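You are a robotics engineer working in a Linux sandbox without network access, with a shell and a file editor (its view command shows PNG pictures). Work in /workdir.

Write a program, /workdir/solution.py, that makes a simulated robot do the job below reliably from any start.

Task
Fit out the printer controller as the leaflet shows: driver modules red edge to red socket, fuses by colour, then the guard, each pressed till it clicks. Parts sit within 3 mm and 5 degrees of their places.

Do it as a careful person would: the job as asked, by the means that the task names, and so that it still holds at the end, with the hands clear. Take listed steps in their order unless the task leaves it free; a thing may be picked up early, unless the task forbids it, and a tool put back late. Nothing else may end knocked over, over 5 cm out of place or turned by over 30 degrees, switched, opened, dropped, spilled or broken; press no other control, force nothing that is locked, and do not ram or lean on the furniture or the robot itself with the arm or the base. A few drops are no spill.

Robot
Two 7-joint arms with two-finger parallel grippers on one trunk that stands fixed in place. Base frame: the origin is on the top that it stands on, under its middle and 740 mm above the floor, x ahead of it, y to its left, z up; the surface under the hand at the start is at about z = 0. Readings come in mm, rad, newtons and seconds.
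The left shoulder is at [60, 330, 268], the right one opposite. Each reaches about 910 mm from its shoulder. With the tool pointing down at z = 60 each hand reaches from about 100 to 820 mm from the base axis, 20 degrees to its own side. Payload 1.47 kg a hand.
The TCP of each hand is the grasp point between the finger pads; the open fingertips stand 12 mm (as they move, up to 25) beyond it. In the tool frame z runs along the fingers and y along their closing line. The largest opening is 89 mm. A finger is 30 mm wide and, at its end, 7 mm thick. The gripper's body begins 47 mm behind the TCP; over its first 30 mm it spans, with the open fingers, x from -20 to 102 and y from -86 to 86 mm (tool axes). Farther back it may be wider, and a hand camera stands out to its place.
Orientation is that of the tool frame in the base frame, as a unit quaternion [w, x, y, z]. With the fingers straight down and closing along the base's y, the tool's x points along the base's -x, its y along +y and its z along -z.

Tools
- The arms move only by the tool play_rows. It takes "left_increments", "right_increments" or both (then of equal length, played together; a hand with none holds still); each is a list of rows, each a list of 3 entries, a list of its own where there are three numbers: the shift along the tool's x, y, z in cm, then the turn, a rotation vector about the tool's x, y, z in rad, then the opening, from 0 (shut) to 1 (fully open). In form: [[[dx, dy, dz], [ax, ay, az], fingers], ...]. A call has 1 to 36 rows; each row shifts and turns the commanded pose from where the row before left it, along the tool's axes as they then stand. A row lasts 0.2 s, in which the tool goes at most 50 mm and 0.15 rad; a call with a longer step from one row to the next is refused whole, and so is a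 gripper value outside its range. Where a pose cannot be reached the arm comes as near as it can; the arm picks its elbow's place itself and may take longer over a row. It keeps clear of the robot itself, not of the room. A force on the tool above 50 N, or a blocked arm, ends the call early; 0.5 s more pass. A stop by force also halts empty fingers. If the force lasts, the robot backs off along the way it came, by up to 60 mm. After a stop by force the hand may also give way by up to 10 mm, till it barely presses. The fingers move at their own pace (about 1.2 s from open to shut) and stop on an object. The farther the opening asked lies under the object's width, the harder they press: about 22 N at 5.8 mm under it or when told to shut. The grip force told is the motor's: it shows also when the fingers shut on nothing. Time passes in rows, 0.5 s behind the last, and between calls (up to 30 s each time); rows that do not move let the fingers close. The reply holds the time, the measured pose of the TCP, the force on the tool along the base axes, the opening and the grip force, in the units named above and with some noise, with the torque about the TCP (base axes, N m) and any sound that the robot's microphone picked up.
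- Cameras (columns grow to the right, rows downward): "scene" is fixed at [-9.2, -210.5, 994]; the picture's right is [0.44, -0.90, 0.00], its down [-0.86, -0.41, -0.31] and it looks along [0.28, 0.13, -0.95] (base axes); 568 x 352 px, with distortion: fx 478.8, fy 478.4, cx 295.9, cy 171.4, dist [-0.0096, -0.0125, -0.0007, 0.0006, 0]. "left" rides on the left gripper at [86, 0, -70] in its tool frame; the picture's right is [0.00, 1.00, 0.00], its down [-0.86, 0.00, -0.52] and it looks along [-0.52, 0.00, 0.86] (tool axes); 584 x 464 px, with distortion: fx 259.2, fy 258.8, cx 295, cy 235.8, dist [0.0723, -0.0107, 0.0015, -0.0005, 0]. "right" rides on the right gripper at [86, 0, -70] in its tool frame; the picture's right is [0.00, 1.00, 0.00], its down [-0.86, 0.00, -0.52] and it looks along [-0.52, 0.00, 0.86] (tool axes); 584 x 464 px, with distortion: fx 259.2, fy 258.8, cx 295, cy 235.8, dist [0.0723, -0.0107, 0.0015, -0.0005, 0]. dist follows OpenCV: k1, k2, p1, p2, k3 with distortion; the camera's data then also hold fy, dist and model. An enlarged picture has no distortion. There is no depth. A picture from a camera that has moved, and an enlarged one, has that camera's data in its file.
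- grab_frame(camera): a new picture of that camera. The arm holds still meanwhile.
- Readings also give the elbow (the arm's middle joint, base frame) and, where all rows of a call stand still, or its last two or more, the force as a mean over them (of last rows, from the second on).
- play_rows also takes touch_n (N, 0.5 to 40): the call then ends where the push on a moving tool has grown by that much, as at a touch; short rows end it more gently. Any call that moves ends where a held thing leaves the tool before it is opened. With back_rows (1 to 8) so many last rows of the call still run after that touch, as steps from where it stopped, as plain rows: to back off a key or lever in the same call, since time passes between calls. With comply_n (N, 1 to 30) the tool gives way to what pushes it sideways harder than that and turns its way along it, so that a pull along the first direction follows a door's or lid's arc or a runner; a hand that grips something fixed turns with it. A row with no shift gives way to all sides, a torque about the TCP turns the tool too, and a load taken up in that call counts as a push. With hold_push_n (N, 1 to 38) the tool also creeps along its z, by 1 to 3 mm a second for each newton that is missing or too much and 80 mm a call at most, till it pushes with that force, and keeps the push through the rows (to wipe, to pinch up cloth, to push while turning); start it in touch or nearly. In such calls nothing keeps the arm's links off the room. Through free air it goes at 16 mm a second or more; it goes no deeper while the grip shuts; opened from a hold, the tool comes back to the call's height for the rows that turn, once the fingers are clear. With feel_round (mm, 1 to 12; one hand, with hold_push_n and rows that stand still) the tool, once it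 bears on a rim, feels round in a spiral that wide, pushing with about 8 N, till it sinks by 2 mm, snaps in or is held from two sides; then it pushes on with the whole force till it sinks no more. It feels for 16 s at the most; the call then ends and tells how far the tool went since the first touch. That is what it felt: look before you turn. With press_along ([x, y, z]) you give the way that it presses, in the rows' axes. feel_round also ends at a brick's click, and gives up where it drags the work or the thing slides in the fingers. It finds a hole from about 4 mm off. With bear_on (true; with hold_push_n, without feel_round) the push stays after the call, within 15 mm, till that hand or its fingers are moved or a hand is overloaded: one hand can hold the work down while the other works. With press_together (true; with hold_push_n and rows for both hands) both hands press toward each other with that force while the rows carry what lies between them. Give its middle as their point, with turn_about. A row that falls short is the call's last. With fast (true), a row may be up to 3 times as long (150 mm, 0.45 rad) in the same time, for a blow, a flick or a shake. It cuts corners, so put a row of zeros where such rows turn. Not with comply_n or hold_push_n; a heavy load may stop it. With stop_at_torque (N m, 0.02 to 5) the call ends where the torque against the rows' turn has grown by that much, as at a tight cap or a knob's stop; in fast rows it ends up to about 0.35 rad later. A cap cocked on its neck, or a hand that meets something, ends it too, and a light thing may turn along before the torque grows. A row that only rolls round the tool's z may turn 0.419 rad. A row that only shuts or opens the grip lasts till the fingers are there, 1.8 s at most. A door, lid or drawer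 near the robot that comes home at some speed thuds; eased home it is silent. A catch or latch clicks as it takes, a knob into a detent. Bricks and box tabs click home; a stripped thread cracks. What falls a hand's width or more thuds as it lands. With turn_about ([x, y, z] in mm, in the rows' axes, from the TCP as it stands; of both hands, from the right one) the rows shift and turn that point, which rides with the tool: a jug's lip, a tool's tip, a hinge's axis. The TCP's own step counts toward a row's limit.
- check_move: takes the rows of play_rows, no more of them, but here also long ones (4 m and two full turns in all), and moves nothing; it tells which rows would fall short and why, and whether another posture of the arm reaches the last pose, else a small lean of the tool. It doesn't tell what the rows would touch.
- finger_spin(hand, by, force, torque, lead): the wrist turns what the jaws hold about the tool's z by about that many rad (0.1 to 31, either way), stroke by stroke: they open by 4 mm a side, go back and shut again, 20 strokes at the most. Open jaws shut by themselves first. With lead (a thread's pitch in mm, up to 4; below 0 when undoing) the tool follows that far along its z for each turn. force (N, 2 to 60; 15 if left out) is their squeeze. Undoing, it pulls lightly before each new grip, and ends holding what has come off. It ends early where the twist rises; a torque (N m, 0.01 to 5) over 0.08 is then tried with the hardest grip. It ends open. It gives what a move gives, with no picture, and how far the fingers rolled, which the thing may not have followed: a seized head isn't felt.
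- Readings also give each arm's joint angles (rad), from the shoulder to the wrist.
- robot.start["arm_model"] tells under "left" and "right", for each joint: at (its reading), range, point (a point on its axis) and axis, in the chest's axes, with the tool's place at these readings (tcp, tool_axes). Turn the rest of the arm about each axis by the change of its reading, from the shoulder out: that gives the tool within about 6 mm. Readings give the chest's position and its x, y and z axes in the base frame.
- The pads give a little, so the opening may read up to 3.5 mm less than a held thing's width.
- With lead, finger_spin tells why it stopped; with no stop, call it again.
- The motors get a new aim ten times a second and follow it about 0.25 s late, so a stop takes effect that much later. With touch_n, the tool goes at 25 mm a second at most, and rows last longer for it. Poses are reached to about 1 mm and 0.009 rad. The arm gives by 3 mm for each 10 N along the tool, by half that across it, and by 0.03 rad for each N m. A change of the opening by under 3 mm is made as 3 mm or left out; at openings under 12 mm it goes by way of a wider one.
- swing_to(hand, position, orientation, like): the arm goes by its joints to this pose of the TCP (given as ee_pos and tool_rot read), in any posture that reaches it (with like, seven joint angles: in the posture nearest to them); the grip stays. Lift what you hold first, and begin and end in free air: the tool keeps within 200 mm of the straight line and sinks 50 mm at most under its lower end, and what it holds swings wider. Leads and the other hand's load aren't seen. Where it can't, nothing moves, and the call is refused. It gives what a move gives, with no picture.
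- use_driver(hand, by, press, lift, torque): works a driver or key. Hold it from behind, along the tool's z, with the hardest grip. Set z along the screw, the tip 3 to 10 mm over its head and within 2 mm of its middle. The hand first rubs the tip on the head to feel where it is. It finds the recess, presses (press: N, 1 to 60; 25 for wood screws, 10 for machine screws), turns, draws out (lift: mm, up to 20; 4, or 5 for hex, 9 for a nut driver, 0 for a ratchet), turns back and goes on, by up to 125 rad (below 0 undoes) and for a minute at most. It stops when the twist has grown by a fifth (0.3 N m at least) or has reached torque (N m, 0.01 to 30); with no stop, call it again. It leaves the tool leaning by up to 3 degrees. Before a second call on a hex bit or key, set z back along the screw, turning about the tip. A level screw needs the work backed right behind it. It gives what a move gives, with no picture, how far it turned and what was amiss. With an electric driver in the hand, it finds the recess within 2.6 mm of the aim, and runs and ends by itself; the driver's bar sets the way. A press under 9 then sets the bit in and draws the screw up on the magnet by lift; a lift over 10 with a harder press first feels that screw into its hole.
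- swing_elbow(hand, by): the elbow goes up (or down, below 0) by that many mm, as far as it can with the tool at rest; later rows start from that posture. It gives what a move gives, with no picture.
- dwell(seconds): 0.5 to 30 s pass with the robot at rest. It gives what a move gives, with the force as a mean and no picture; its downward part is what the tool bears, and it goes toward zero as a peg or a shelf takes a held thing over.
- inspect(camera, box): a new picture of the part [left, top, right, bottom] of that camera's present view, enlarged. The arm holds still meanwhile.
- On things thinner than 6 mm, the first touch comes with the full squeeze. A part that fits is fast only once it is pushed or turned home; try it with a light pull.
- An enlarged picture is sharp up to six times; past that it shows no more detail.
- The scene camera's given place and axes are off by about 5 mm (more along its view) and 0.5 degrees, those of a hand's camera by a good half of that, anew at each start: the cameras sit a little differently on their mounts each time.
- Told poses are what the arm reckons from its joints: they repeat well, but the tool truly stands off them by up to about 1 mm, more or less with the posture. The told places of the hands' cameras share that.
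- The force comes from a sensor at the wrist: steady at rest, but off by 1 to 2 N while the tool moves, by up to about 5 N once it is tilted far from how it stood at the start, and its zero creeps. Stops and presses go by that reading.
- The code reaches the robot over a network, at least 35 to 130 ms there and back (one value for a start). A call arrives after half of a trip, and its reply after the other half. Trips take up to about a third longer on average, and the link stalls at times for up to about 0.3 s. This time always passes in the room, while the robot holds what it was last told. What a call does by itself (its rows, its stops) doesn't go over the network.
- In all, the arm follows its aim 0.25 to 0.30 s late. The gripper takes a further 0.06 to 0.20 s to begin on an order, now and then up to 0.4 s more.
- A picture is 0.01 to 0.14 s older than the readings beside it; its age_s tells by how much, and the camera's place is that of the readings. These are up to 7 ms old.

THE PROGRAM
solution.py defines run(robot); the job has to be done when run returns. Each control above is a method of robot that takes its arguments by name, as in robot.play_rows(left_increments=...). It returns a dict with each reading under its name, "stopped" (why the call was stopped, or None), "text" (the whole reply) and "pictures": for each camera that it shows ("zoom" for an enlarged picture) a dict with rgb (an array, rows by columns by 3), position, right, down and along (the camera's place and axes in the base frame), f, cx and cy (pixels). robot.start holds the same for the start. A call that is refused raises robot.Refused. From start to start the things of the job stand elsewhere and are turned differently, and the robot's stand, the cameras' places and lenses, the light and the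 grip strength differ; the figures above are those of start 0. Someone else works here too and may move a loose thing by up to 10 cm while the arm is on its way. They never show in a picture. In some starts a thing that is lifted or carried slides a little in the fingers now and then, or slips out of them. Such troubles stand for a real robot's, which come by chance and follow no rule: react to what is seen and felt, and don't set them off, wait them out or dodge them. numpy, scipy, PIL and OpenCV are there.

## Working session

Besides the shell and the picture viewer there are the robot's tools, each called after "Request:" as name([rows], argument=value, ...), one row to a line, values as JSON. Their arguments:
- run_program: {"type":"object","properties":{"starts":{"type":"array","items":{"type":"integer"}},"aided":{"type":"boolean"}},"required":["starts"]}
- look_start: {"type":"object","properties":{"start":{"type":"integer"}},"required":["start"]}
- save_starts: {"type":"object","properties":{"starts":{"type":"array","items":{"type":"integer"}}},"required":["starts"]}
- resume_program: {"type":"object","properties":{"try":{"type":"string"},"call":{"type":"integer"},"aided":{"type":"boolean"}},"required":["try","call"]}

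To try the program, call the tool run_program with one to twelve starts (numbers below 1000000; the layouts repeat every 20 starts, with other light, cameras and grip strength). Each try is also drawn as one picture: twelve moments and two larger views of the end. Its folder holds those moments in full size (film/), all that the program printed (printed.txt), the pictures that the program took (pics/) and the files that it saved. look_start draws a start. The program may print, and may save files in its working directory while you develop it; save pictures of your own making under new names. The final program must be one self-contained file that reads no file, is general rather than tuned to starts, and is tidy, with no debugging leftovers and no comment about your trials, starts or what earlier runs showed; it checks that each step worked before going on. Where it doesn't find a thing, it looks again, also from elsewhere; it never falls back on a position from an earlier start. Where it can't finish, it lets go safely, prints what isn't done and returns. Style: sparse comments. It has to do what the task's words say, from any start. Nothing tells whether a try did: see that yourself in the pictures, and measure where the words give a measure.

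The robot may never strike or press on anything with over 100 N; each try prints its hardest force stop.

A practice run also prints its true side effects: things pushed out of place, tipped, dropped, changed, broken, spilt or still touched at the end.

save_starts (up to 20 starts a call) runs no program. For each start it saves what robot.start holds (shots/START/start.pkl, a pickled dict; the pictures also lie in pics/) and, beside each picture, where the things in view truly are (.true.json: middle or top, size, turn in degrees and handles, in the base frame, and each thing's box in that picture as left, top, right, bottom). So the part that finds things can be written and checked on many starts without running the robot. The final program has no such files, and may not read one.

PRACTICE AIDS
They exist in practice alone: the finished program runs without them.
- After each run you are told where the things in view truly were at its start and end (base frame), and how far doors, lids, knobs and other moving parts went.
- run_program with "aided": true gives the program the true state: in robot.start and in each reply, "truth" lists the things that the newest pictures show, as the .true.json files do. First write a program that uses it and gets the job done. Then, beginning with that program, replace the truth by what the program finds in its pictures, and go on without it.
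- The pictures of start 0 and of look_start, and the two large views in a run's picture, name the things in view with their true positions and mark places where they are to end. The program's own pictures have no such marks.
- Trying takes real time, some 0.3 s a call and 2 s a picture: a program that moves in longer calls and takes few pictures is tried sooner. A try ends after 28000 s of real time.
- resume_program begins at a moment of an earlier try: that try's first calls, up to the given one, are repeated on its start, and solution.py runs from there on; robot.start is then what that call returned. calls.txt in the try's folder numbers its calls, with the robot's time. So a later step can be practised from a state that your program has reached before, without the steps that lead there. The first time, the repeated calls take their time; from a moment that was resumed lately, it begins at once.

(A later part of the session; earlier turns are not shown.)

```bash
cd /workdir/dev; cat p1_geo.py p2_models.py
```

```text
"""Fits out the printer controller: four driver modules, two fuses, then the guard.

Lengths are in mm. Poses are 4x4 matrices. Things are modelled as sets of boxes; they are found
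by colour, measured by fitting the models' edges to enlarged pictures, and turned upright by
setting them down and gripping them anew.
"""
import collections
import contextlib
import copy
import functools
import itertools

import cv2
import numpy as np
from scipy.ndimage import maximum_filter1d
from scipy.optimize import least_squares
from scipy.spatial.transform import Rotation

X, Y, Z = EYE = np.eye(3)
rad, norm, inv = np.radians, np.linalg.norm, np.linalg.inv
rng = np.random.default_rng(0)


# ---------------------------------------------------------------- geometry

def turn(vector):
    return Rotation.from_rotvec(vector).as_matrix()


def turn_vector(R):
    return Rotation.from_matrix(R).as_rotvec()


def unit(v):
    return v / (norm(v, axis=-1, keepdims=True) + 1e-12)


def angle(a, b):
    return np.degrees(np.arccos(np.clip(np.sum(unit(a) * unit(b), -1), -1, 1)))


def pose(R=EYE, t=(0, 0, 0)):
    R, t = np.asarray(R, float), np.asarray(t, float)
    T = np.zeros(np.broadcast_shapes(R.shape[:-2], t.shape[:-1]) + (4, 4))
    T[..., :3, :3], T[..., :3, 3], T[..., 3, 3] = R, t, 1
    return T


def shift(t):
    return pose(EYE, t)


def apply(T, points):
    return np.asarray(points, float) @ T[:3, :3].T + T[:3, 3]


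def nudge(T, step, about):
    """T shifted by step[:3] and turned by step[3:] round its own point `about`."""
    R = turn(step[..., 3:]) @ T[..., :3, :3]
    return pose(R, T[..., :3, 3] + (T[..., :3, :3] - R) @ about + step[..., :3])


def apart(A, B, about=(0, 0, 0)):
    return (norm(apply(A, about) - apply(B, about)),
            np.degrees(norm(turn_vector(A[:3, :3].T @ B[:3, :3]))))


def align(a, b):
    """The least turn that takes direction a to b."""
    return turn(unit(np.cross(a, b)) * rad(angle(a, b))[..., None])


def sphere(n):
    k = np.arange(n) + 0.5
    z, a = 1 - 2 * k / n, k * np.pi * (3 - 5 ** 0.5)
    return np.stack([np.sqrt(1 - z * z) * np.cos(a), np.sqrt(1 - z * z) * np.sin(a), z], 1)


def grid(*axes):
    return np.stack(np.meshgrid(*axes, indexing="ij"), -1).reshape(-1, len(axes)).astype(float)


def ray_hits(origins, ways, boxes):
    """How far each ray runs to each box (centre, half size); inf where it misses."""
    near, far = -np.inf, np.inf
    for k in range(3):
        rate = 1 / np.where(np.abs(ways[:, k]) < 1e-9, 1e-9, ways[:, k])[:, None]
        middle = (boxes[:, k] - origins[:, k, None]) * rate
        reach = boxes[:, 3 + k] * np.abs(rate)
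        near, far = np.maximum(near, middle - reach), np.minimum(far, middle + reach)
    return np.where((near <= far) & (far > 0), near, np.inf)


def first_hit(origins, ways, shapes):
    """How far each ray runs to the nearest of the shapes (pose, boxes)."""
    runs = np.full(len(ways), np.inf)
    for T, boxes in shapes:
        runs = np.minimum(runs, ray_hits(apply(inv(T), origins), ways @ T[:3, :3], boxes).min(1))
    return runs


def clearance(poses, boxes, obstacles, cap=3.0):
    """How far the boxes, at each of the poses, stay from the obstacles (pose, boxes), up to cap."""
    least = np.full(len(poses), float(cap))
    for (T, fixed), first in itertools.product(obstacles, range(0, len(poses), 1500)):
        local = inv(T) @ poses[first:first + 1500]
        own = local[:, :3, :3].transpose(0, 2, 1)
        between = (boxes[:, :3] @ own + local[:, None, :3, 3])[:, :, None] - fixed[:, :3]
        gap = (np.abs(between) - (boxes[:, 3:] @ np.abs(own))[:, :, None] - fixed[:, 3:]).max(-1)
        n, k, m = np.nonzero(gap < cap)
        crossed = unit(np.cross(own[n][:, :, None], EYE) + 1e-6).reshape(-1, 9, 3)
        axes = np.concatenate([own[n], crossed], 1)
        more = (np.abs(axes @ between[n, k, m, :, None]) - np.abs(axes) @ fixed[m, 3:, None]
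                - np.abs(axes @ local[n, :3, :3]) @ boxes[k, 3:, None])
        np.minimum.at(least, first + n, np.maximum(gap[n, k, m], more.max((1, 2))))
    return least


def corners(boxes):
    return boxes[:, None, :3] + boxes[:, None, 3:] * grid(*[(-1, 1)] * 3)


def grown(boxes, by):
    return boxes + np.repeat([0, by], 3)


def lowest(T, boxes):
    return (T[..., 2, :3] @ corners(boxes).reshape(-1, 3).T).min(-1) + T[..., 2, 3]


def raised(T, by):
    return shift(np.multiply.outer(by, Z)) @ T


# ---------------------------------------------------------------- models

PAINTS = ["blue", "gold", "red", "black", "grey", "pins", "green", "orange", "wood", "paper",
          "not green", "not wood", "not paper"]
DIRECTIONS, NOTHING, HALF_TURN = sphere(500), np.zeros((0, 6)), pose(turn(Z * np.pi))
ATTITUDES = np.array([turn(Z * a) @ align(up, Z) for up in sphere(150) for a in rad(np.arange(0, 360, 15))])
# A box that the pads may pinch along an axis, and wider boxes that they must then miss.
Hold = collections.namedtuple("Hold", "axis centre size keep_off cost for_pressing")


class Model:
    """Boxes, with sample points along their edges and painted points on their faces."""

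    def __init__(self, name, spacing, centre=(0, 0, 0)):
        self.name, self.colour, self.spacing = name, name.split()[0], spacing
        self.centre = np.array(centre, float)
        self.boxes, self.glass, self.edges, self.pitch = NOTHING, NOTHING, np.zeros((0, 14)), np.inf
        self.painted, self.marks, self.faces = np.zeros((0, 7)), np.zeros((0, 4)), None
        self.holds, self.rests, self.prongs, self.grain = [], [], 0, 1.0
        self.span, self.sights = 60, [((0, 0, 2), 70)]
        self.attitudes, self.turns = ATTITUDES, [np.eye(4), HALF_TURN]

    @property
    def solid(self):
        return self.painted[:, :6] if len(self.painted) else self.boxes

    @property
    def bulk(self):
        return np.vstack([self.solid, self.glass])

    def line(self, middle, along, half, n1=Z, n2=Z, rounding=0.0):
        n = max(1, round(2 * half / self.spacing))
        half = max(half - 0.3 - rounding, 0.01)
        rows = [[*(middle + along * half * ((2 * k + 1) / n - 1)), *along, *n1, *n2, rounding, self.pitch]
                for k in range(n)]
        self.edges = np.vstack([self.edges, rows])

    def box(self, centre, size, paint=None, rounding=0.0, edges="all"):
        centre, half = np.array(centre, float), np.array(size) / 2
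        self.boxes = np.vstack([self.boxes, [*centre, *half]])
        if paint:
            self.paint(centre, size, paint)
        for a, i, j in itertools.product(range(3), (-1, 1), (-1, 1)):
            n1, n2 = EYE[a - 1] * i, EYE[a - 2] * j
            if edges == "all" or edges == "upper" and min(n1[2], n2[2]) >= 0 or edges == "upright" and a == 2:
                self.line(centre + (n1 + n2) * half, EYE[a], half[a], n1, n2, rounding)

    def paint(self, centre, size, paint):
        self.painted = np.vstack([self.painted, [*centre, *np.array(size) / 2, PAINTS.index(paint)]])

    def outline(self, centre, width, length, corner=0):
        for side in (-1, 1):
            self.line(np.array(centre) + Y * side * length / 2, X, width / 2 - corner)
            self.line(np.array(centre) + X * side * width / 2, Y, length / 2 - corner)

    def mark(self, points, paint):
        self.marks = np.vstack([self.marks, np.c_[points, np.full(len(points), PAINTS.index(paint))]])

    def hold(self, axis, centre, size, keep_off=NOTHING, cost=0.0, for_pressing=False):
        self.holds.append(Hold(axis, np.array(centre, float), np.array(size, float), keep_off, cost, for_pressing))

    def seen_from(self, ways):
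        """For each viewing direction the painted points in sight: x, y, z, paint (-1 pads)."""
        if len(self.marks):
            return np.where(ways[:, 2, None, None] < -0.2, self.marks, -1).astype(np.float32)
        if self.faces is None:
            reach = norm(corners(self.solid) - self.centre, axis=2).max()
            sheet = grid(*[np.linspace(-reach, reach, 34)] * 2, [-60])
            self.grain, seen = (2 * reach / 33) ** 2, []
            for way in DIRECTIONS:
                origins = self.centre + sheet @ align(Z, way).T
                runs = ray_hits(origins, np.tile(way, (len(sheet), 1)), self.painted)
                hit = np.isfinite(runs.min(1))
                seen.append(np.c_[origins[hit] + runs.min(1)[hit, None] * way,
                                  self.painted[runs.argmin(1)[hit], 6]])
            self.faces = np.full((len(seen), max(map(len, seen)), 4), -1, np.float32)
            for face, points in zip(self.faces, seen):
                face[:len(points)] = points
        return self.faces[(ways @ DIRECTIONS.T).argmax(1)]

    def contour(self, eye, reach=0):
        """The edge points in sight from `eye` with no like edge within `reach`, and their directions."""
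        edges = self.edges[self.edges[:, 13] > 3 * reach]
        at, along, n1, n2 = (edges[:, k:k + 3] for k in (0, 3, 6, 9))
        ray = unit(eye - at)
        f1, f2 = (ray * n1).sum(1), (ray * n2).sum(1)
        out = unit(np.cross(along, ray))
        out *= np.sign((out * (n1 + n2)).sum(1))[:, None]
        out = np.where(((f1 > 0) & (f2 > 0))[:, None], unit(n1 + n2), out)
        ok = (np.maximum(f1, f2) > 0.1) & ((np.minimum(f1, f2) < 0) | (edges[:, 12] < 1))
        ok[ok] = np.isinf(ray_hits((at + 0.06 * (n1 + n2))[ok], ray[ok], self.boxes)).all(1)
        return (at + edges[:, 12:13] * (out - n1 - n2))[ok], along[ok]


class Thing:
    """A model at a pose. With a carrier (an arm, the controller) it rides along."""

    def __init__(self, model, T, carrier=None):
        self.model, self.carrier = model, carrier
        self.pose = T

    @property
    def pose(self):
        return self.carrier.pose @ self.local if self.carrier else self.local

    @pose.setter
    def pose(self, T):
        self.local = inv(self.carrier.pose) @ T if self.carrier else T

    @property
    def centre(self):
        return apply(self.pose, self.model.centre)

    @property
    def shape(self):
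        return self.pose, self.model.solid


def make_module(colour):
    """Origin between the headers' undersides; the red edge lies at -x."""
    m = Model(colour + " module", 1.2, (0, 0, 10.6))
    m.box((0, 0, 3.3), (15.3, 20.4, 1.6), "grey", 0.1)
    for side, paint in ((-1, "red"), (1, "black")):
        m.box((6.55 * side, 0, 1.25), (2.2, 20.2, 2.5), paint, 0.1)
        m.box((7 * side, 0, 4.7), (1.3, 20.2, 1.2), paint, 0.1)
        m.paint((6.35 * side, 0, -3), (0.7, 18.5, 6), "pins")
        for k in range(8):
            m.box((6.35 * side, 2.54 * (k - 3.5), -3), (0.7, 0.7, 6), edges="upright")
    m.box((0, 0, 5.55), (12, 15, 2.9), rounding=0.1)
    for k in range(6):
        m.box((0, 2.77 * (k - 2.5), 12), (12, 1.15, 10), rounding=0.1)
    m.paint((0, 0, 10.55), (12, 15, 12.9), colour)
    base = np.array([[0, 0, 0, 7.65, 10.2, 6]])
    for axis, cost in ((0, 0.2), (1, 0)):
        m.hold(axis, (0, 0, 10.55), (12, 15, 12.9), base, cost, True)
        m.hold(axis, (0, 0, 2.5), (15.3, 20.4, 4), cost=0.7)
    m.hold(2, (0, 0, 5.5), (13.4, 15, 23), cost=0.6)
    m.rests = rad([97 * Y, -97 * Y, 102 * X, -102 * X])
    m.prongs, m.turns = 6, [np.eye(4)]
    return m


def make_fuse(colour):
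    """Origin under the body, between the blades."""
    m = Model(colour + " fuse", 0.8, (0, 0, 6.3))
    m.box((0, 0, 5.25), (18.7, 4, 10.5), colour, 0.55)
    m.box((0, 0, 11.5), (19.25, 5.5, 2), colour, 0.55)
    for side in (-1, 1):
        m.box((4.62 * side, 0, -3.25), (5.1, 0.65, 6.5), "grey", 0.1)
    m.hold(0, (0, 0, 8.5), (19.2, 4.6, 8))
    m.hold(1, (0, 0, 9), (19, 5.4, 7), for_pressing=True)
    m.hold(2, (0, 0, 3), (14.5, 0.65, 19), cost=1.8)
    m.rests = rad([86 * X, -86 * X])
    m.prongs = 6.5
    return m


SOCKETS = [(x, 22, 8.8) for x in (-48, -16, 16, 48)]
HOLDERS = [(-52, -24, 8.7), (-16, -24, 8.7)]
POSTS = grid((-83, 83), (-44, 44))
STANDS = [(-30, 55, 8.4), (30, 55, 8.4)]
GUARD_SEAT = (0, 0, 32)


def make_controller():
    """Origin on top of the circuit board, in its middle."""
    m = Model("controller", 2.0)
    m.box((0, 0, -0.8), (150, 84, 1.6))
    m.box((0, 0, -24), (200, 110, 32), edges=None)
    for x, y, z in SOCKETS:
        for side in (-1, 1):
            m.pitch = 4
            m.box((x + 6.35 * side, y, z / 2), (4, 22.6, z), rounding=0.2, edges="upper")
            m.pitch = 1.8
            for k in range(8):
                m.outline((x + 6.35 * side, y + 2.54 * (k - 3.5), z + 0.02), 1.39, 1.39)
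        m.box((x, 38.5, 4), (12, 5, 8), edges=None)
        m.mark(grid([x - 6.35], y + np.linspace(-9, 9, 10), [z]), "red")
    for (x, y, z), colour in zip(HOLDERS, ("red", "blue")):
        m.pitch = 5
        m.box((x, y, z / 2), (23.9, 8.8, z), rounding=0.5, edges="upper")
        m.box((x, -35, -0.05), (24.2, 8.2, 0.2), edges=None)
        m.pitch = 2.5
        for side in (-1, 1):
            m.outline((x + 4.65 * side, y, z + 0.02), 5.9, 1.8)
        m.mark(grid(x + np.array([-10, -9, 9, 10]), (-37, -35, -33), [0]), colour)
    m.box((21, -19, 0.85), (13.8, 13.8, 1.7), edges=None)
    m.box((59.4, -19, 6), (11, 24, 12), edges=None)
    m.box((43, -18, 5), (8, 20, 10), edges=None)
    for x, y in POSTS:
        m.box((x, y, 15.5), (9, 9, 47), edges=None)
        m.mark(grid([x], [y], np.linspace(0, 30, 8)), "orange")
    m.mark(grid(np.linspace(-70, 70, 15), (-8, -2, 4), [0]), "green")
    m.mark(grid((-71, 71), np.linspace(-30, 30, 7), [0]), "green")
    m.mark(grid((-80, 80), np.linspace(-30, 30, 7), [0]), "not green")
    m.mark(grid(np.linspace(-60, 60, 9), (-47, 47), [0]), "not green")
    return m


def make_board():
    """The board that the parts come on. Origin on its top, in the middle."""
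    m = Model("board", 2.0)
    m.box((0, 0, -4.5), (130, 150, 9), rounding=0.5, edges="upper")
    for x, y in grid((-30, 30), (-35, 15)):
        m.box((x, y, 5.2), (10.2, 24, 10.4), rounding=0.5, edges="upper")
        m.mark(grid([x], y + np.linspace(-8, 8, 5), [9]), "not wood")
    for x, y, z in STANDS:
        for side in (-1, 1):
            m.box((x, y + 3.4 * side, z / 2), (22, 5, z), rounding=0.4, edges="upper")
        m.mark(grid(x + np.linspace(-8, 8, 5), (y - 3, y + 3), [7]), "not wood")
    m.mark(grid((-60, -48, -10, 0, 10, 48, 60), np.linspace(-70, 70, 9), [0]), "wood")
    m.mark(grid((-77, -70, 70, 77), np.linspace(-70, 70, 7), [0]), "not wood")
    m.mark(grid(np.linspace(-60, 60, 7), (-87, -80, 80, 87), [0]), "not wood")
    return m


def make_leaflet():
    """Origin in the middle of the lower edge; y runs up the sheet."""
    m = Model("leaflet", 4.0)
    m.outline((0, 148.5, 0.02), 420, 297)
    m.box((0, 148.5, -45), (420, 297, 90), edges=None)
    m.mark(grid(np.linspace(-205, 205, 18), (3, 14, 130, 150, 290), [0]), "paper")
    m.mark(grid((-207, -196, 196, 207), np.linspace(10, 280, 12), [0]), "paper")
    m.mark(grid(np.linspace(-205, 205, 18), (-18, -7), [0]), "not paper")
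    m.mark(grid((-228, -217, 217, 228), np.linspace(10, 280, 12), [0]), "not paper")
    return m


def make_guard():
    """Origin in the middle of the clear plate's underside."""
    m = Model("orange guard", 1.0, (0, 0, 13))
    m.box((0, 0, 13.1), (47.8, 13.5, 17.6), "orange", 2.3)
    m.pitch, m.spacing = 2, 5
    m.outline((0, 0, 4), 181.5, 103.8, corner=7)
    for (x, y), a in itertools.product(POSTS, np.arange(16) * np.pi / 8):
        m.line(np.array([x + 3 * np.cos(a), y + 3 * np.sin(a), 4]), turn(Z * a) @ Y, 0.1)
    m.glass = np.array([[0, 0, 2, 91, 52, 2.0]])
    m.hold(1, (0, 0, 14), (26, 14, 12), m.glass, for_pressing=True)
    m.attitudes = np.vstack([ATTITUDES[ATTITUDES[:, 2, 2] > 0.75], turn(np.outer(rad(np.arange(0, 360, 6)), Z))])
    m.prongs, m.span = 7, 130
    m.sights = [((0, 0, 10), 120)] + [((x, y, 0), 60) for x, y in POSTS]
    return m


TABLE = np.eye(4), np.array([[300, 0, -50, 1500, 1500, 50.0]])
CONTROLLER, BOARD, LEAFLET, GUARD = make_controller(), make_board(), make_leaflet(), make_guard()
LYING = {CONTROLLER: shift(Z * 39.2), LEAFLET: pose(turn(X * rad(63.2))), BOARD: shift(Z * 8.6)}
BLUE_MODULE, GOLD_MODULE = make_module("blue"), make_module("gold")
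RED_FUSE, BLUE_FUSE = make_fuse("red"), make_fuse("blue")
STEPS = list(zip([BLUE_MODULE] * 3 + [GOLD_MODULE, RED_FUSE, BLUE_FUSE, GUARD], SOCKETS + HOLDERS + [GUARD_SEAT]))
```

```bash
cd /workdir/dev; cat p3_vis.py
```

```text
# ---------------------------------------------------------------- vision

def ramp(value, low, high):
    return np.clip((value - low) / (high - low), 0, 1)


def colours(rgb):
    """How much each pixel looks like each colour, from 0 to 1. The table counts as neutral grey."""
    r, g, b = cv2.split(cv2.GaussianBlur(rgb, (0, 0), 1.0))

    def over(p, q):
        return (p - q) / (p + q + 10)

    warm, yellow = over(r, g), over(g, b)
    low, high = np.minimum(np.minimum(r, g), b), np.maximum(np.maximum(r, g), b)
    return {"blue": ramp(over(b, r), 0.1, 0.22) * ramp(over(b, g), 0.04, 0.12),
            "gold": ramp(yellow, 0.3, 0.42) * ramp(warm, 0.35, 0.27) * ramp(warm, -0.03, 0.04),
            "red": ramp(warm, 0.18, 0.3) * ramp(yellow - 0.15 * warm, 0.16, 0.06),
            "green": ramp(over(g, np.maximum(r, b)), 0.06, 0.16),
            "orange": ramp(warm, 0.24, 0.32) * ramp(yellow, 0.08, 0.18),
            "wood": ramp(over(r, b), 0.12, 0.2) * ramp(yellow, 0.42, 0.34) * ramp(warm, 0.28, 0.22),
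            "plain": ramp(over(high, low), 0.27, 0.17),
            "paper": ramp(over(r, b), 0.025, 0.05) * ramp(over(high, low), 0.18, 0.13) * ramp(low, 45, 65),
            "light": high / np.median(high)}


def balance(view):
    """Gains that make the table, the largest plain surface, neutral."""
    plain = view.rgb[(view.colour["plain"] > 0.9) & (view.colour["light"] > 0.6)]
    return 1 / np.median(plain / (plain.mean(1, keepdims=True) + 0.01), 0)


class View:
    """An enlarged picture, its camera's pose, and the shapes that stand in the way of sight."""

    def __init__(self, picture, camera, gains, screens):
        self.pose, self.f, self.middle = camera, picture["f"], np.array([picture["cx"], picture["cy"]])
        self.rgb = (picture["rgb"] * gains).astype(np.float32)
        self.size = np.array(self.rgb.shape[1::-1])
        self.soft = cv2.GaussianBlur(np.sqrt(self.rgb / 255), (0, 0), 0.8)
        self.colour = colours(self.rgb)
        self.screens, self.maps, self.depth, self.slack = list(screens), None, None, 0

    @property
    def eye(self):
        return self.pose[:3, 3]

    def past(self, shapes, slack=0):
        """The same view with more in the way, and with colours counted up to `slack` mm off."""
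        view = copy.copy(self)
        view.screens, view.maps, view.slack = self.screens + list(shapes), None, slack
        return view

    def project(self, points):
        q = (points - self.eye) @ self.pose[:3, :3]
        return q[..., :2] / np.maximum(q[..., 2:], 1) * self.f + self.middle

    def ray(self, pixels):
        flat = (np.asarray(pixels, float) - self.middle) / self.f
        return unit(np.concatenate([flat, np.ones_like(flat[..., :1])], -1) @ self.pose[:3, :3].T)

    def inside(self, pixels, margin=0):
        return ((pixels >= margin) & (pixels <= self.size - 1 - margin)).all(-1)

    def clear(self, points):
        ways = unit(self.eye - points)
        return first_hit(points, ways, self.screens) > norm(points - self.eye, axis=1)

    def uncovered(self, shapes, depth=np.inf):
        """1 for each pixel in which none of the shapes lies nearer than `depth`, else 0."""
        rows, columns = np.arange(2, self.size[1], 4), np.arange(2, self.size[0], 4)
        rays = self.ray(grid(rows, columns)[:, ::-1])
        free = first_hit(np.tile(self.eye, (len(rays), 1)), rays, shapes) >= depth
        return cv2.resize(free.reshape(len(rows), -1).astype(np.float32), tuple(self.size))

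    def paint_maps(self, depth):
        """Per paint, the evidence of each pixel; none where something nearer than `depth` hides it."""
        if self.maps is None:
            c, scale, self.depth = self.colour, self.f / depth, depth
            dark = ramp(c["light"], 0.75, 0.5)
            maps = {k: 2 * c[k] - 1 for k in ("blue", "gold", "red", "orange", "wood", "paper")}
            maps.update({"not " + k: -3 * c[k] for k in ("green", "wood", "paper")})
            maps["green"] = c["green"] - 0.2
            maps["black"] = c["plain"] * (0.3 + 1.2 * dark) - 0.8
            maps["grey"] = c["plain"] * (1.1 - 0.3 * dark) - 0.8
            maps["pins"] = np.minimum(1, 3.5 * cv2.GaussianBlur(c["gold"], (0, 0), 0.8 * scale)) - 0.5
            free, reach = self.uncovered(self.screens, depth), np.ones([2 * round(self.slack * scale) + 1] * 2)
            stack = [cv2.dilate(cv2.GaussianBlur(maps[k], (0, 0), max(0.7, 0.3 * scale)), reach) * free
                     for k in PAINTS]
            self.maps = np.pad(np.stack(stack), ((0, 1), (1, 1), (1, 1)))
        return self.maps

    def blobs(self, colours, known, ground):
        """Patches of the colours that the known shapes do not explain: their areas and places."""
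        free = self.uncovered(known)
        for colour in colours:
            mask = (self.colour[colour] * free > 0.5).astype(np.uint8)
            _, _, stats, middles = cv2.connectedComponentsWithStats(cv2.morphologyEx(mask, cv2.MORPH_CLOSE, np.ones((3, 3))))
            rays = self.ray(middles[1:])
            runs = first_hit(np.tile(self.eye, (len(rays), 1)), rays, ground) - 10
            areas = stats[1:, cv2.CC_STAT_AREA] * (runs / self.f) ** 2
            yield from ((area, self.eye + ray * run) for area, ray, run in zip(areas, rays, runs) if 8 < area < 2500)


def spots(views, colours, near, known):
    """For each colour that all the views see round `near`, the point where they see most of it."""
    steps, frees, found = grid(*[np.arange(-18, 19, 2)] * 3), [view.uncovered(known) for view in views], {}
    for colour in colours:
        votes = np.exp(-(steps ** 2).sum(1) / 900)
        for view, free in zip(views, frees):
            blurred = cv2.GaussianBlur(view.colour[colour] * free, (0, 0), 3.5 * view.f / norm(near - view.eye))
            votes = votes * cv2.remap(blurred, view.project(near + steps)[None].astype(np.float32), None, 1)[0]
        if votes.max() > 0.04 ** len(views):
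            found[colour] = near + steps[votes.argmax()]
    return found


def paint_score(model, poses, views):
    total = np.zeros(len(poses))
    for view in views:
        local = (inv(view.pose) @ poses).astype(np.float32)
        centres = local[:, :3, :3] @ model.centre + local[:, :3, 3]
        maps = view.paint_maps(np.median(norm(centres, axis=1)))
        area = np.ones(len(poses)) if len(model.marks) else (view.depth / norm(centres, axis=1)) ** 2
        ways = np.einsum("nji,nj->ni", local[:, :3, :3], unit(centres))
        for k in range(0, len(poses), 500):
            part, seen = local[k:k + 500], model.seen_from(ways[k:k + 500])
            q = seen[..., :3] @ part[:, :3, :3].transpose(0, 2, 1) + part[:, None, :3, 3]
            at = np.clip(q[..., :2] / np.maximum(q[..., 2:], 1) * view.f + view.middle + 1.5, 0, view.size + 1)
            at = at.astype(int)
            total[k:k + 500] += area[k:k + 500] * maps[seen[..., 3].astype(int), at[..., 1], at[..., 0]].sum(1)
    return total * model.grain


def climb(model, T, views, spread, rounds=7, count=120):
    """The pose near T whose paints agree best with the pictures. Rows of `spread` are search steps."""
    for k in range(rounds):
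        steps = rng.normal(size=(count, len(spread))) @ spread * 0.72 ** k
        steps[0] = 0
        scores = paint_score(model, nudge(T, steps, model.centre), views)
        T = nudge(T, steps[np.argsort(-scores)[:count // 12]].mean(0), model.centre)
    return T, paint_score(model, T[None], views)[0]


def edge_matches(model, T, view, reach):
    """Model edge points, the picture's edges within `reach` mm of them, and how many were sought."""
    points, along = model.contour(apply(inv(T), view.eye), reach)
    world = apply(T, points)
    scale = view.f / norm(apply(T, model.centre) - view.eye)
    span = max(2, round(reach * scale))
    at = view.project(world)
    way = view.project(world + along @ T[:3, :3].T) - at
    ok = view.inside(at, span + 3) & (norm(way, axis=1) > 0.3 * scale) & view.clear(world)
    points, at, way = points[ok], at[ok], unit(way[ok])
    normal = way[:, ::-1] * (-1, 1)
    if not len(at):
        return points, at, normal, 0
    steps = np.arange(-span - 2, span + 3)
    profile = 0
    for slide in (-0.25 * scale, 0, 0.25 * scale):
        where = (at[:, None] + steps[:, None] * normal[:, None] + slide * way[:, None]).astype(np.float32)
        profile = profile + cv2.remap(view.soft, where, None, cv2.INTER_LINEAR) / 3
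    slope = norm(profile[:, 2:] - profile[:, :-2], axis=2) / 2
    peak = (slope[:, 1:-1] >= slope[:, 2:]) & (slope[:, 1:-1] > slope[:, :-2])
    best = (np.minimum(slope[:, 1:-1], 0.05) * peak * np.exp(-1.5 * (steps[2:-2] / span) ** 2)).argmax(1)
    rows = np.arange(len(best))
    before, top, after = (slope[rows, best + k] for k in range(3))
    offset = steps[2:-2][best] + 0.5 * (before - after) / np.minimum(before - 2 * top + after, -1e-6)
    ok = (top > 0.012) & peak[rows, best]
    return points[ok], (at + offset[:, None] * normal)[ok], normal[ok], len(at)


def fit_edges(model, T, views, reaches=(1.2, 0.8, 0.6, 0.4, 0.3), free=np.eye(6), firmness=1e-3):
    """T refined on the pictures' edges, and the share of the model's edges that they bear out."""
    start = T
    for reach in reaches:
        matches = [edge_matches(model, T, view, reach) for view in views]
        for _ in range(3):
            rows, misses, pixel = [], [], []
            for view, (points, at, normal, _) in zip(views, matches):
                world = apply(T, points)
                across = unit(np.cross(view.ray(at), view.ray(at + normal[:, ::-1] * (1, -1))))
                rows.append(np.c_[across, np.cross(world - apply(T, model.centre), across)] @ free.T)
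                misses.append(((view.eye - world) * across).sum(1))
                pixel.append(norm(world - view.eye, axis=1) / view.f)
            rows, misses, pixel = map(np.concatenate, (rows, misses, pixel))
            weights = 1 / (1 + (3 * misses / reach) ** 2) ** 2
            drift = np.r_[apply(T, model.centre) - apply(start, model.centre),
                          turn_vector(T[:3, :3] @ start[:3, :3].T)]
            prior = free * (firmness * np.array([1, 1, 1, 100, 100, 100]))
            step = np.linalg.solve((rows.T * weights) @ rows + prior @ free.T,
                                   (rows.T * weights) @ misses - prior @ drift)
            T = nudge(T, step @ free, model.centre)
    sought = sum(match[3] for match in matches)
    return T, (np.abs(misses) < 0.06 + 0.7 * pixel).sum() / max(sought, 60)


def search_steps(model, T, view, size):
    depth = unit(apply(T, model.centre) - view.eye)
    return np.vstack([np.diag([1.3, 1.3, 1.3, 0.12, 0.12, 0.12]), [*(5 * depth), 0, 0, 0]]) * size


def settle(model, T, views, size=1.0):
    """A part's pose near T and its share of edges."""
    T = climb(model, T, views, search_steps(model, T, views[0], size))[0]
    T = fit_edges(model, T, views, np.geomspace(model.span / 50, 0.5, model.span // 15))[0]
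    return T, np.mean([fit_edges(model, T, [view], (0.5, 0.3), firmness=5)[1] for view in views])


def way_round(model, T, views):
    """T or T after half a turn, whichever the paints bear out, and its paint score."""
    both = np.stack([T, T @ HALF_TURN])
    scores = paint_score(model, both, views)
    return both[scores.argmax()], scores.max() / len(views)


def distinct(poses, scores, count, gap):
    """The best poses that lie more than that many mm or degrees apart."""
    chosen = []
    for k in np.argsort(-scores)[:400]:
        if len(chosen) < count and all(max(apart(poses[k], other)) > gap for other in chosen):
            chosen.append(poses[k])
    return chosen


def find_part(model, near, views):
    """The pose, share of edges and paint score of a part in any attitude whose colour is seen at `near`."""
    across, pull = 0.01 * EYE, 0.01 * model.attitudes @ model.centre
    for view in views:
        way = unit(near - view.eye)
        seen = model.seen_from(way @ model.attitudes)
        own = seen[..., 3:] == PAINTS.index(model.colour)
        middles = ((seen[..., :3] * own).sum(1) + model.centre) / (own.sum(1) + 1)
        flat = EYE - np.outer(way, way)
        across, pull = across + flat, pull + np.einsum("nij,nj->ni", model.attitudes, middles) @ flat
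    poses = pose(model.attitudes, near - pull @ inv(across))
    chosen = distinct(poses, paint_score(model, poses, [view.past([], 0.8) for view in views]), 12, 28)
    rough = [climb(model, T, views, search_steps(model, T, views[0], 1.2), 5, 96) for T in chosen]
    rough.sort(key=lambda found: -found[1])
    finds = []
    for k in range(8):
        if k < 5 or 0.4 < max(finds, key=merit)[1] < 0.8:
            T, share = settle(model, rough[k % len(rough)][0] if k < 5 else max(finds, key=merit)[0], views, 0.6)
            T, score = way_round(model, T, views)
            finds.append((T, share, score))
    return max(finds, key=merit)


def merit(found):
    return found[1] * max(found[2], 0) ** 0.5


def refit(model, T, views, spread, enough=0.85, tries=8, **options):
    """fit_edges from T and, while that falls short, from poses round it."""
    best = T, -1
    for k in range(tries):
        start = nudge(T, rng.normal(size=len(spread)) @ spread * min(k, 1), model.centre)
        best = max(best, fit_edges(model, start, views, **options), key=lambda fit: fit[1])
        if best[1] >= enough:
            break
    return best


def track(model, T, views, slides):
    """A part's pose near T and its share of edges. It may have moved by some of the steps in `slides`."""
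    best = fit_edges(model, T, views, firmness=5)
    for size in (0.3, 0.6, 1, 2):
        if best[1] < 0.78:
            found = fit_edges(model, climb(model, T, views, slides * size, 5, 72)[0], views, firmness=5)
            best = found if found[1] > best[1] + 0.07 else best
    return best


LEVEL, UPRIGHT = np.eye(6)[[0, 1, 5]], np.eye(6)[[0, 1, 2, 5]]


def locate(model, views):
    """Where a big thing lies on the table: its pose, its share of edges and its paint score."""
    turns = turn(np.outer(rad(np.arange(0, 360, 9)), Z))
    poses = pose(turns[:, None], grid(np.arange(120, 620, 14), np.arange(-480, 360, 14), [0])).reshape(-1, 4, 4)
    poses = poses @ LYING[model]
    rough = distinct(poses, paint_score(model, poses, [view.past([], 7) for view in views]), 10, 30)
    spread = LEVEL * (1, 1, 0, 0, 0, 0.01)
    near = [view.past([], 2.5) for view in views]
    rough = [climb(model, climb(model, T, near, 8 * spread)[0], views, 2 * spread, 4) for T in rough]
    rough.sort(key=lambda found: -found[1])
    fits = [(*refit(model, T, views, 1.5 * spread, 0.7, reaches=(5, 3, 2, 1.5, 1), free=LEVEL), score)
            for T, score in rough[:4]]
    return max(fits, key=merit)
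```

```bash
cd /workdir/dev; cat p4_arm.py p5_task.py
```

```text
# ---------------------------------------------------------------- arms

DOWN = np.diag([-1.0, 1, -1])
LENS, SIGHT = np.array([86.0, 0, -70]), unit(np.array([-0.518, 0, 0.8555]))
MOUNT = pose(np.c_[Y, np.cross(SIGHT, Y), SIGHT], LENS)
WIDEST, HOME = 88.9, (0, -0.6, 0, 2.1, 0, 1.7, 0)


def fingertip(width):
    """How far the fingertips stand beyond the TCP."""
    return (55 ** 2 - (width / 2 - 9) ** 2) ** 0.5 - 29.5


def finger_boxes(width, opening):
    """The room that the fingers take up between two openings."""
    tip = fingertip(width)
    return np.array([box for side in (-1, 1) for box in (
        [0, side * ((width + opening) / 4 + 3.5), tip - 19, 15, (opening - width) / 4 + 3.5, 19],
        [0, side * (opening / 2 + 11), tip - 27, 9, 4.5, 20])])


def hand_boxes(width, opening):
    return np.vstack([finger_boxes(width, opening), [0, 0, -41, 24, opening / 2 + 46, 37],
                      [62, 0, -76, 42, 30, 17], [0, 0, -165, 45, 58, 88]])


def sight_boxes(width):
    """What the hand's own camera sees of the hand."""
    return np.vstack([finger_boxes(width, width)] + [[0, side * (width / 2 + 27), -44, 19, 19, 34] for side in (-1, 1)])


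class Arm:
    def __init__(self, robot, side):
        self.robot, self.side, self.sign = robot, side, 1 if side == "left" else -1
        self.shoulder = np.array([60, 330 * self.sign, 268])
        self.mount, self.gains, self.opening, self.clicks, self.middle = MOUNT, None, WIDEST, 0, 0.0
        self.read(robot.start)
        self.aim = self.pose

    def read(self, reply):
        self.reply, self.stopped = reply, reply.get("stopped")
        value = {key[len(self.side) + 1:]: reply[key] for key in reply if key.startswith(self.side + "_")}
        self.pose = pose(Rotation.from_quat(np.roll(value["tool_rot"], -1)).as_matrix(), value["ee_pos"])
        self.width, self.force, self.joints = value["width"], np.array(value["wrist_force"]), value["joint angles"]
        self.clicks += "snap" in str(reply.get("heard"))

    @property
    def gripping(self):
        return self.width > self.opening + 1.5

    @property
    def twisted(self):
        return self.pose[2, 2] < -0.95 and (self.joints[5] < 0.15 or max(np.abs(self.joints)[[2, 4]]) > 1.4)

    def heading(self, points):
        out = points - self.shoulder
        return np.arctan2(out[..., 1], out[..., 0])

    def posture(self, tools):
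        """The tool's lean as a rotation vector, and its twist: 0 with the camera away from the shoulder."""
        lean = align(-Z, tools[..., :3, 2])
        side = np.einsum("...ji,...j->...i", lean, tools[..., :3, 0])
        twist = np.arctan2(side[..., 1], side[..., 0]) - self.heading(tools[..., :3, 3])
        return turn_vector(lean), (twist + np.pi) % (2 * np.pi) - np.pi

    def flips(self, tools):
        """Whether the tool leans so far away from the shoulder that the wrist would flip over."""
        out = (tools[:, :3, 3] - self.shoulder) * (1, 1, 0)
        along, across = np.sum(tools[:, :3, 2] * unit(out), 1), np.cross(tools[:, :3, 2], unit(out))[:, 2]
        return along - np.abs(across) > (norm(out, axis=1) - 300) / 400 + 0.1

    def tool(self, points, twist, lean=0 * Z):
        return pose(turn(lean) @ turn(np.multiply.outer(self.heading(points) + twist + np.pi, Z)) @ DOWN, points)

    def clearance(self, tools, boxes, obstacles, cap=3.0):
        """As clearance, with the wrist, which stands out towards the shoulder."""
        back = tools[:, :3, 3] - 247 * tools[:, :3, 2]
        inward = unit((self.shoulder - back) * (1, 1, 0)) @ EYE
        inward = np.einsum("nij,nj->ni", align(-Z, tools[:, :3, 2]), inward)
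        wrists = pose(tools[:, :3, :3], back + 76 * inward)
        return np.minimum(clearance(tools, boxes, obstacles, cap),
                          clearance(wrists, np.array([[0, 0, 0, 48, 48, 48.0]]), obstacles, cap))

    def rows(self, goals, step, swing):
        rows, T = [], self.aim
        for goal in goals:
            way, spin = goal[:3, 3] - T[:3, 3], turn_vector(T[:3, :3].T @ goal[:3, :3])
            n = int(max(norm(way) / step, norm(spin) / swing)) + 1
            for k in range(n):
                R = T[:3, :3] @ turn(spin * k / n)
                rows.append([(way @ R / n / 10).tolist(), (spin / n).tolist(), self.opening / WIDEST])
            T = goal
        return rows

    def still(self, count):
        return [[[0, 0, 0], [0, 0, 0], self.opening / WIDEST]] * count

    def play(self, rows, **options):
        for k in range(0, len(rows), 36):
            self.read(self.robot.play_rows(**{self.side + "_increments": rows[k:k + 36]}, **options))
            if self.stopped:
                break
        return not self.stopped

    def move(self, *goals, step=40, swing=0.14, **options):
        """Plays rows through the goals. The aim follows the pose that the robot was told to hold."""
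        start = self.aim
        self.play(self.rows(goals, step, swing) + self.still(2), **options)
        self.aim = goals[-1]
        if self.stopped:
            way = unit(goals[-1][:3, 3] - start[:3, 3])
            self.aim = shift(way * (way @ (self.pose - self.aim)[:3, 3])) @ self.aim
        off, turned = apart(self.aim, self.pose)
        if "the measured one" in str(self.stopped) or (off > 1.8 or turned > 0.9) and (self.stopped or norm(self.force) < 6):
            self.aim = self.pose
        return not self.stopped and off < 9

    def bear(self, force, rest):
        """Steps the aim till the tool pushes down that hard and nothing pushes it aside. `rest` is the free reading."""
        for _ in range(14):
            felt = self.force - rest
            if abs(felt[2] - force) < 0.6 + 0.05 * force and norm(felt[:2]) < 2 + 0.1 * force:
                break
            step = np.r_[np.clip(felt[:2] / 9, -0.6, 0.6), np.clip((felt[2] - force) / 2.8, -1.6, 3)]
            self.move(shift(step) @ self.aim, step=1)

    def feel_round(self):
        self.play(self.still(10), hold_push_n=20, feel_round=2.5)
        self.aim = self.pose

    def jaws(self, opening):
        self.opening = float(np.clip(opening, 0, WIDEST))
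        return self.play(self.still(4))

    def tool_at(self, joints):
        model, T = self.robot.start["arm_model"][self.side], shift(self.robot.start["chest position"])
        for axis, point, change in zip(model["axis"], model["point"], joints - model["at"]):
            T = T @ shift(point) @ pose(turn(np.multiply(axis, change))) @ inv(shift(point))
        return T @ pose(np.transpose(model["tool_axes"]), model["tcp"])

    def swing_home(self):
        """Goes by the joints, in short swings, into the posture with the elbow up and the wrist straight."""
        for joints in np.linspace(self.joints, HOME, 6)[1:]:
            T = self.tool_at(joints)
            if T[2, 3] > 300:
                with contextlib.suppress(self.robot.Refused):
                    self.read(self.robot.swing_to(
                        hand=self.side, position=T[:3, 3].tolist(), like=joints.tolist(),
                        orientation=np.roll(Rotation.from_matrix(T[:3, :3]).as_quat(), 1).tolist()))
        self.aim = self.pose

    def reaches(self, *goals):
        reply = self.robot.check_move(**{self.side + "_increments": self.rows(goals, 400, 0.8)})
        return not reply.get(self.side + " hand would fall short")

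    def zoom(self, point, span):
        """An enlarged picture that spans about that many mm round the point."""
        eye = self.pose @ self.mount
        q = apply(inv(eye), point)
        size = np.array([584, 464])
        half = np.clip(span / 2 / q[2] * 259 / 232, 1 / 6, 0.84) * size / 2
        flat = q[:2] / q[2]
        middle = np.clip(flat * (1 + 0.07 * min(flat @ flat, 1.5)) * 259 + size / 2, half, size - half)
        box = np.r_[middle - half, middle + half].round().astype(int).tolist()
        picture = self.robot.inspect(camera=self.side, box=box)["pictures"]["zoom"]
        if self.gains is None:
            self.gains = balance(View(picture, eye, 1, []))
        return View(picture, eye, self.gains, [(self.pose, sight_boxes(self.width))])


def calibrate(tools, sightings):
    """The camera's mount and the controller's pose, from its poses as seen from several tool poses."""
    points = grid((-60, 60), (-30, 30), (0, 9))
    first = tools[0] @ MOUNT @ sightings[0]

    def unpack(x):
        return MOUNT @ pose(turn(x[3:6] / 100), x[:3]), nudge(first, x[6:] / (1, 1, 1, 100, 100, 100), 0 * Z)

    def misses(x):
        mount, T = unpack(x)
        gaps = [apply(at @ mount @ seen, points) - apply(T, points) for at, seen in zip(tools, sightings)]
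        return np.r_[np.ravel(gaps) / 0.5, x[:3] / 3, x[3:6] / 1.2, (T - LYING[CONTROLLER])[2] * (300, 300, 0, 3)]

    fit = least_squares(misses, np.zeros(12), loss="soft_l1")
    return *unpack(fit.x), np.sqrt(np.mean(fit.fun[:-10] ** 2)) / 2


# ---------------------------------------------------------------- grips

Grip = collections.namedtuple("Grip", "hold opening pose")


@functools.cache
def grips(model, index):
    """For one of the model's holds: poses of the part in the tool frame, and how poor each grip is."""
    hold = model.holds[index]
    tip, spins = fingertip(hold.size[hold.axis]), turn(np.outer(rad(np.arange(0, 360, 5)), Y))
    turns = np.concatenate([spins, HALF_TURN[:3, :3] @ spins]) @ align(EYE[hold.axis], Y)
    offsets = grid((-15, -12, -9, -5, 0, 5, 9, 12, 15), [0], tip - np.arange(-5, 11, 0.75))
    face = grid(*[[0] if k == hold.axis else np.linspace(-0.45, 0.45, 8) for k in range(3)]) * hold.size
    face = (face @ turns.transpose(0, 2, 1))[:, None] + offsets[:, None]
    patch = ramp(np.minimum(15 - np.abs(face[..., 0]), tip - face[..., 2]), 0, 2.2).mean(-1)
    poses = pose(turns[:, None], offsets - (turns @ hold.centre)[:, None])
    costs = hold.cost + 1.5 * (1 - patch) ** 2 + 0.002 * offsets[:, 0] ** 2 + 0.01 * (tip - offsets[:, 2])
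    return poses[patch > 0.18], costs[patch > 0.18]


def backed_off(tools, by):
    """The tool poses moved as nearly upwards as the plane of the pads allows."""
    closing = tools[..., :3, 1]
    return shift(unit(Z - closing * closing[..., 2:]) * by) @ tools


def centred(T, hold, middle):
    """A part's pose in the tool frame after the jaws have squared it and brought it to their middle."""
    axis = T[:3, hold.axis]
    T = nudge(T, np.r_[0, 0, 0, turn_vector(align(axis, Y * np.sign(axis[1])))], hold.centre)
    return shift(Y * (middle - apply(T, hold.centre)[1])) @ T


def levelled(T, hold):
    """A part's pose with a hold's axis made level, where it nearly is: the jaws will square it."""
    axis = T[:3, hold.axis]
    return nudge(T, np.r_[0, 0, 0, turn_vector(align(axis, axis * (1, 1, abs(axis[2]) > 0.14)))], hold.centre)


# ---------------------------------------------------------------- the job

class Trouble(Exception):
    """Something is not as planned or as last seen."""


STATIONS = {"left": [(270, 0, -120), (330, 250, 0), (330, -160, 0), (400, 60, 90), (240, 180, -90)],
            "right": [(300, -190, 60), (290, -400, 150), (330, -520, 0), (400, -380, -60)]}
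SPOTS = {"left": grid(np.arange(300, 481, 45), np.arange(150, 421, 45), [0]),
         "right": grid(np.arange(240, 421, 45), np.arange(-600, -350, 45), [0])}
PARKING = {"left": (260, 600, 340), "right": (230, -660, 340)}


class Scene:
    """What is known of the table, and how an arm moves over it and looks at it."""

    def __init__(self, robot):
        self.left, self.right = Arm(robot, "left"), Arm(robot, "right")
        self.arm, self.big, self.loose, self.fitted, self.held = self.right, {}, [], {}, None

    def things(self):
        return [*self.big.values(), *self.loose, *self.fitted.values()]

    def obstacles(self, without=None):
        return [TABLE] + [(t.pose, t.model.bulk) for t in self.things() if t is not without]

    def sights(self, views, thing=None):
        """The views with all other things in the way."""
        shapes = [t.shape for t in self.things() + [self.held] if t and t is not thing]
        return [view.past(shapes) for view in views]

    def missing(self):
        """The models of the parts for the arm at work that are not accounted for."""
        models = collections.Counter(model for model, _ in STEPS if (model is GUARD) == (self.arm is self.right))
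        return list(models - collections.Counter(thing.model for thing in self.things() + [self.held] if thing))

    def route(self, start, goal, load=None):
        """Tool poses that lead from over one pose to over another, above all that stands on the table."""
        arm, share = self.arm, np.linspace(0, 1, 25)
        (lean, twist), (last_lean, last_twist) = arm.posture(start), arm.posture(goal)
        line = arm.tool(start[:3, 3] + np.outer(share, (goal - start)[:3, 3]),
                        twist + share * (last_twist - twist), lean + np.outer(share, last_lean - lean))
        hand = hand_boxes(0, arm.opening + 10)
        load = load or self.held
        low = lowest(line, hand)
        if load:
            low = np.minimum(low, lowest(line @ load.local, load.model.bulk))
        floors = np.array([55, 95, 140, 200, 290] if LEAFLET in self.big else [290])
        ways = raised(line, np.maximum(floors[:, None] - low, 0))
        tools, obstacles = ways.reshape(-1, 4, 4), [thing.shape for thing in self.big.values()]
        gaps = arm.clearance(tools, hand, obstacles, 15)
        if load:
            gaps = np.minimum(gaps, clearance(tools @ load.local, load.model.bulk, obstacles, 15))
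        levels = ((gaps < 14).reshape(len(floors), -1).T * np.arange(1, len(floors) + 1)).max(1)
        if levels.max() < len(floors):
            return list(ways[maximum_filter1d(levels, 7), np.arange(len(line))][::3])
        return None

    def go(self, *goals, **options):
        if not self.arm.move(*goals, **options):
            raise Trouble(f"the {self.arm.side} arm was stopped: {self.arm.stopped or 'out of reach'}")

    def untwist(self):
        """Brings a wrist that has flipped over back to its usual posture, high above the table."""
        arm = self.arm
        if arm.twisted:
            high = shift((340, 280 * arm.sign, 400) - arm.aim[:3, 3]) @ arm.aim
            for way in ([raised(arm.aim, 400 - arm.aim[2, 3])], self.route(arm.aim, high)):
                if way and arm.reaches(*way):
                    self.go(*way)
                    return arm.swing_home()

    def travel(self, goal):
        """Goes to the goal, feeling its way where that lies low. False if there is no way there."""
        self.untwist()
        way = self.route(self.arm.aim, goal)
        if not way or not self.arm.reaches(*way, goal):
            return False
        self.go(*way, step=30 if self.held else 45)
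        if apart(way[-1], goal)[0] > 0.5:
            self.go(goal, step=5, touch_n=5)
        return True

    def park(self):
        arm, spot = self.arm, np.array(PARKING[self.arm.side], float)
        if not self.held:
            arm.opening = WIDEST
        if not any(self.travel(arm.tool(spot, twist * arm.sign)) for twist in rad([-90, 0, 90])):
            raise Trouble(f"the {arm.side} arm cannot get out of the way")

    def use(self, arm):
        if arm is not self.arm:
            self.park()
            self.arm = arm

    def glimpses(self, point, span, thing=None, distance=215):
        """Pictures of a point from one side after another."""
        arm, shapes = self.arm, [t.shape for t in self.things() if t is not thing]
        if not self.held:
            arm.opening = WIDEST
        inward, count = unit((SPOTS[arm.side].mean(0) - point) * (1, 1, 0)), 0
        for aside, twist in itertools.product((0, 70), rad([-95, 10, 110, -45, 60, -140, 145]) * arm.sign):
            goal = arm.tool(point + aside * inward, twist) @ shift(-LENS - SIGHT * distance)
            way = unit(apply(goal, LENS) - point)
            if count < 7 and first_hit((point + 10 * way)[None], way[None], shapes)[0] > distance and self.travel(goal):
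                count += 1
                yield arm.zoom(point, span)

    def overviews(self):
        """Wide pictures from one station after another, once the big things have been found in them."""
        arm, views = self.arm, []
        unseen = [CONTROLLER, LEAFLET, BOARD] if arm is self.left else [CONTROLLER]
        for x, y, twist in STATIONS[arm.side]:
            if self.travel(arm.tool(np.array([x, y, 330.0]), rad(twist))):
                views += [arm.zoom((x, y + side * arm.sign, 0), 380) for side in (130, -150)]
                for model in list(unseen):
                    others = [thing.shape for thing in self.big.values() if thing.model not in unseen]
                    T, share, score = locate(model, [view.past(others) for view in views])
                    if share > 0.45 and score > 13:
                        known = self.big.setdefault(model, Thing(model, T))
                        if max(apart(known.pose, T)) > 2.5:
                            known.pose = T
                        unseen.remove(model)
                # The guard, lying on the controller, washes out its colours.
                if not unseen or arm is self.right and len(views) > 2:
                    yield views
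        if unseen:
            raise Trouble(f"the {unseen[0].name} is not to be seen")

    def sight_controller(self, view):
        controller = self.big[CONTROLLER]
        views = self.sights([view], controller)
        T = climb(CONTROLLER, controller.pose, views, UPRIGHT * (2, 2, 2, 0, 0, 0.015))[0]
        T = refit(CONTROLLER, T, views, UPRIGHT * (1, 1, 2, 0, 0, 0.01), 0.75, 4,
                  reaches=(4, 3, 2, 1.3, 0.8, 0.5), free=UPRIGHT)[0]
        return fit_edges(CONTROLLER, T, views, (1, 0.7, 0.5, 0.5, 0.5))

    def calibrate(self):
        """Finds how the hand's camera sits on its mount by looking at the controller from several sides."""
        next(self.overviews())
        arm, controller, tools, sightings = self.arm, self.big[CONTROLLER], [], []
        for view in self.glimpses(controller.centre, 170, controller):
            T, share = self.sight_controller(view)
            if share > 0.6:
                tools.append(arm.pose)
                sightings.append(inv(view.pose) @ T)
            if len(tools) >= 3:
                mount, T, scatter = calibrate(tools, sightings)
                if scatter < 0.15 * len(tools):
                    arm.mount, controller.pose = mount, T
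                    return
        raise Trouble("the controller does not look the same from all sides")

    def coloured(self):
        """The known shapes whose colours could be taken for a part's."""
        prints = {CONTROLLER: grown(CONTROLLER.solid[2:], 2), LEAFLET: np.array([[0, 165, -45, 216, 140, 51.0]])}
        return [(t.pose, prints.get(t.model, grown(t.model.solid, 2)))
                for t in self.things() + [self.held] if t and t.model is not BOARD]

    def examine(self, near):
        """Measures the part that lies near a point and adds it to the loose ones."""
        views, models = [], self.missing()
        for view in self.glimpses(near, 1.15 * max(model.span for model in models)):
            views += self.sights([view])
            if len(views) < 2:
                continue
            seen = spots(views, {model.colour for model in models}, near, self.coloured())
            finds = {model: find_part(model, seen[model.colour], views) for model in models if model.colour in seen}
            if not finds and len(views) > 2:
                return False
            model = max(finds, key=lambda model: merit(finds[model]), default=None)
            if model and finds[model][1] > max(0.9 - 0.1 * len(views), 0.4):
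                self.loose.append(Thing(model, finds[model][0]))
                return True
        return False

    def survey(self, model):
        """Forgets the loose parts and finds them anew, looking on till one of the model is among them."""
        self.loose, visited = [], []
        colours = ["orange"] if model is GUARD else ["blue", "gold", "red"]
        for views in self.overviews():
            ground = [TABLE, self.big[BOARD].shape, self.big[CONTROLLER].shape]
            while self.missing() and len(visited) < 20:
                blobs = [blob for view in views for blob in view.blobs(colours, self.coloured(), ground)
                         if all(norm(blob[1] - point) > 9 for point in visited)]
                if not blobs:
                    break
                visited.append(max(blobs, key=lambda blob: blob[0])[1])
                self.examine(visited[-1])
            if any(thing.model is model for thing in self.loose):
                return
```

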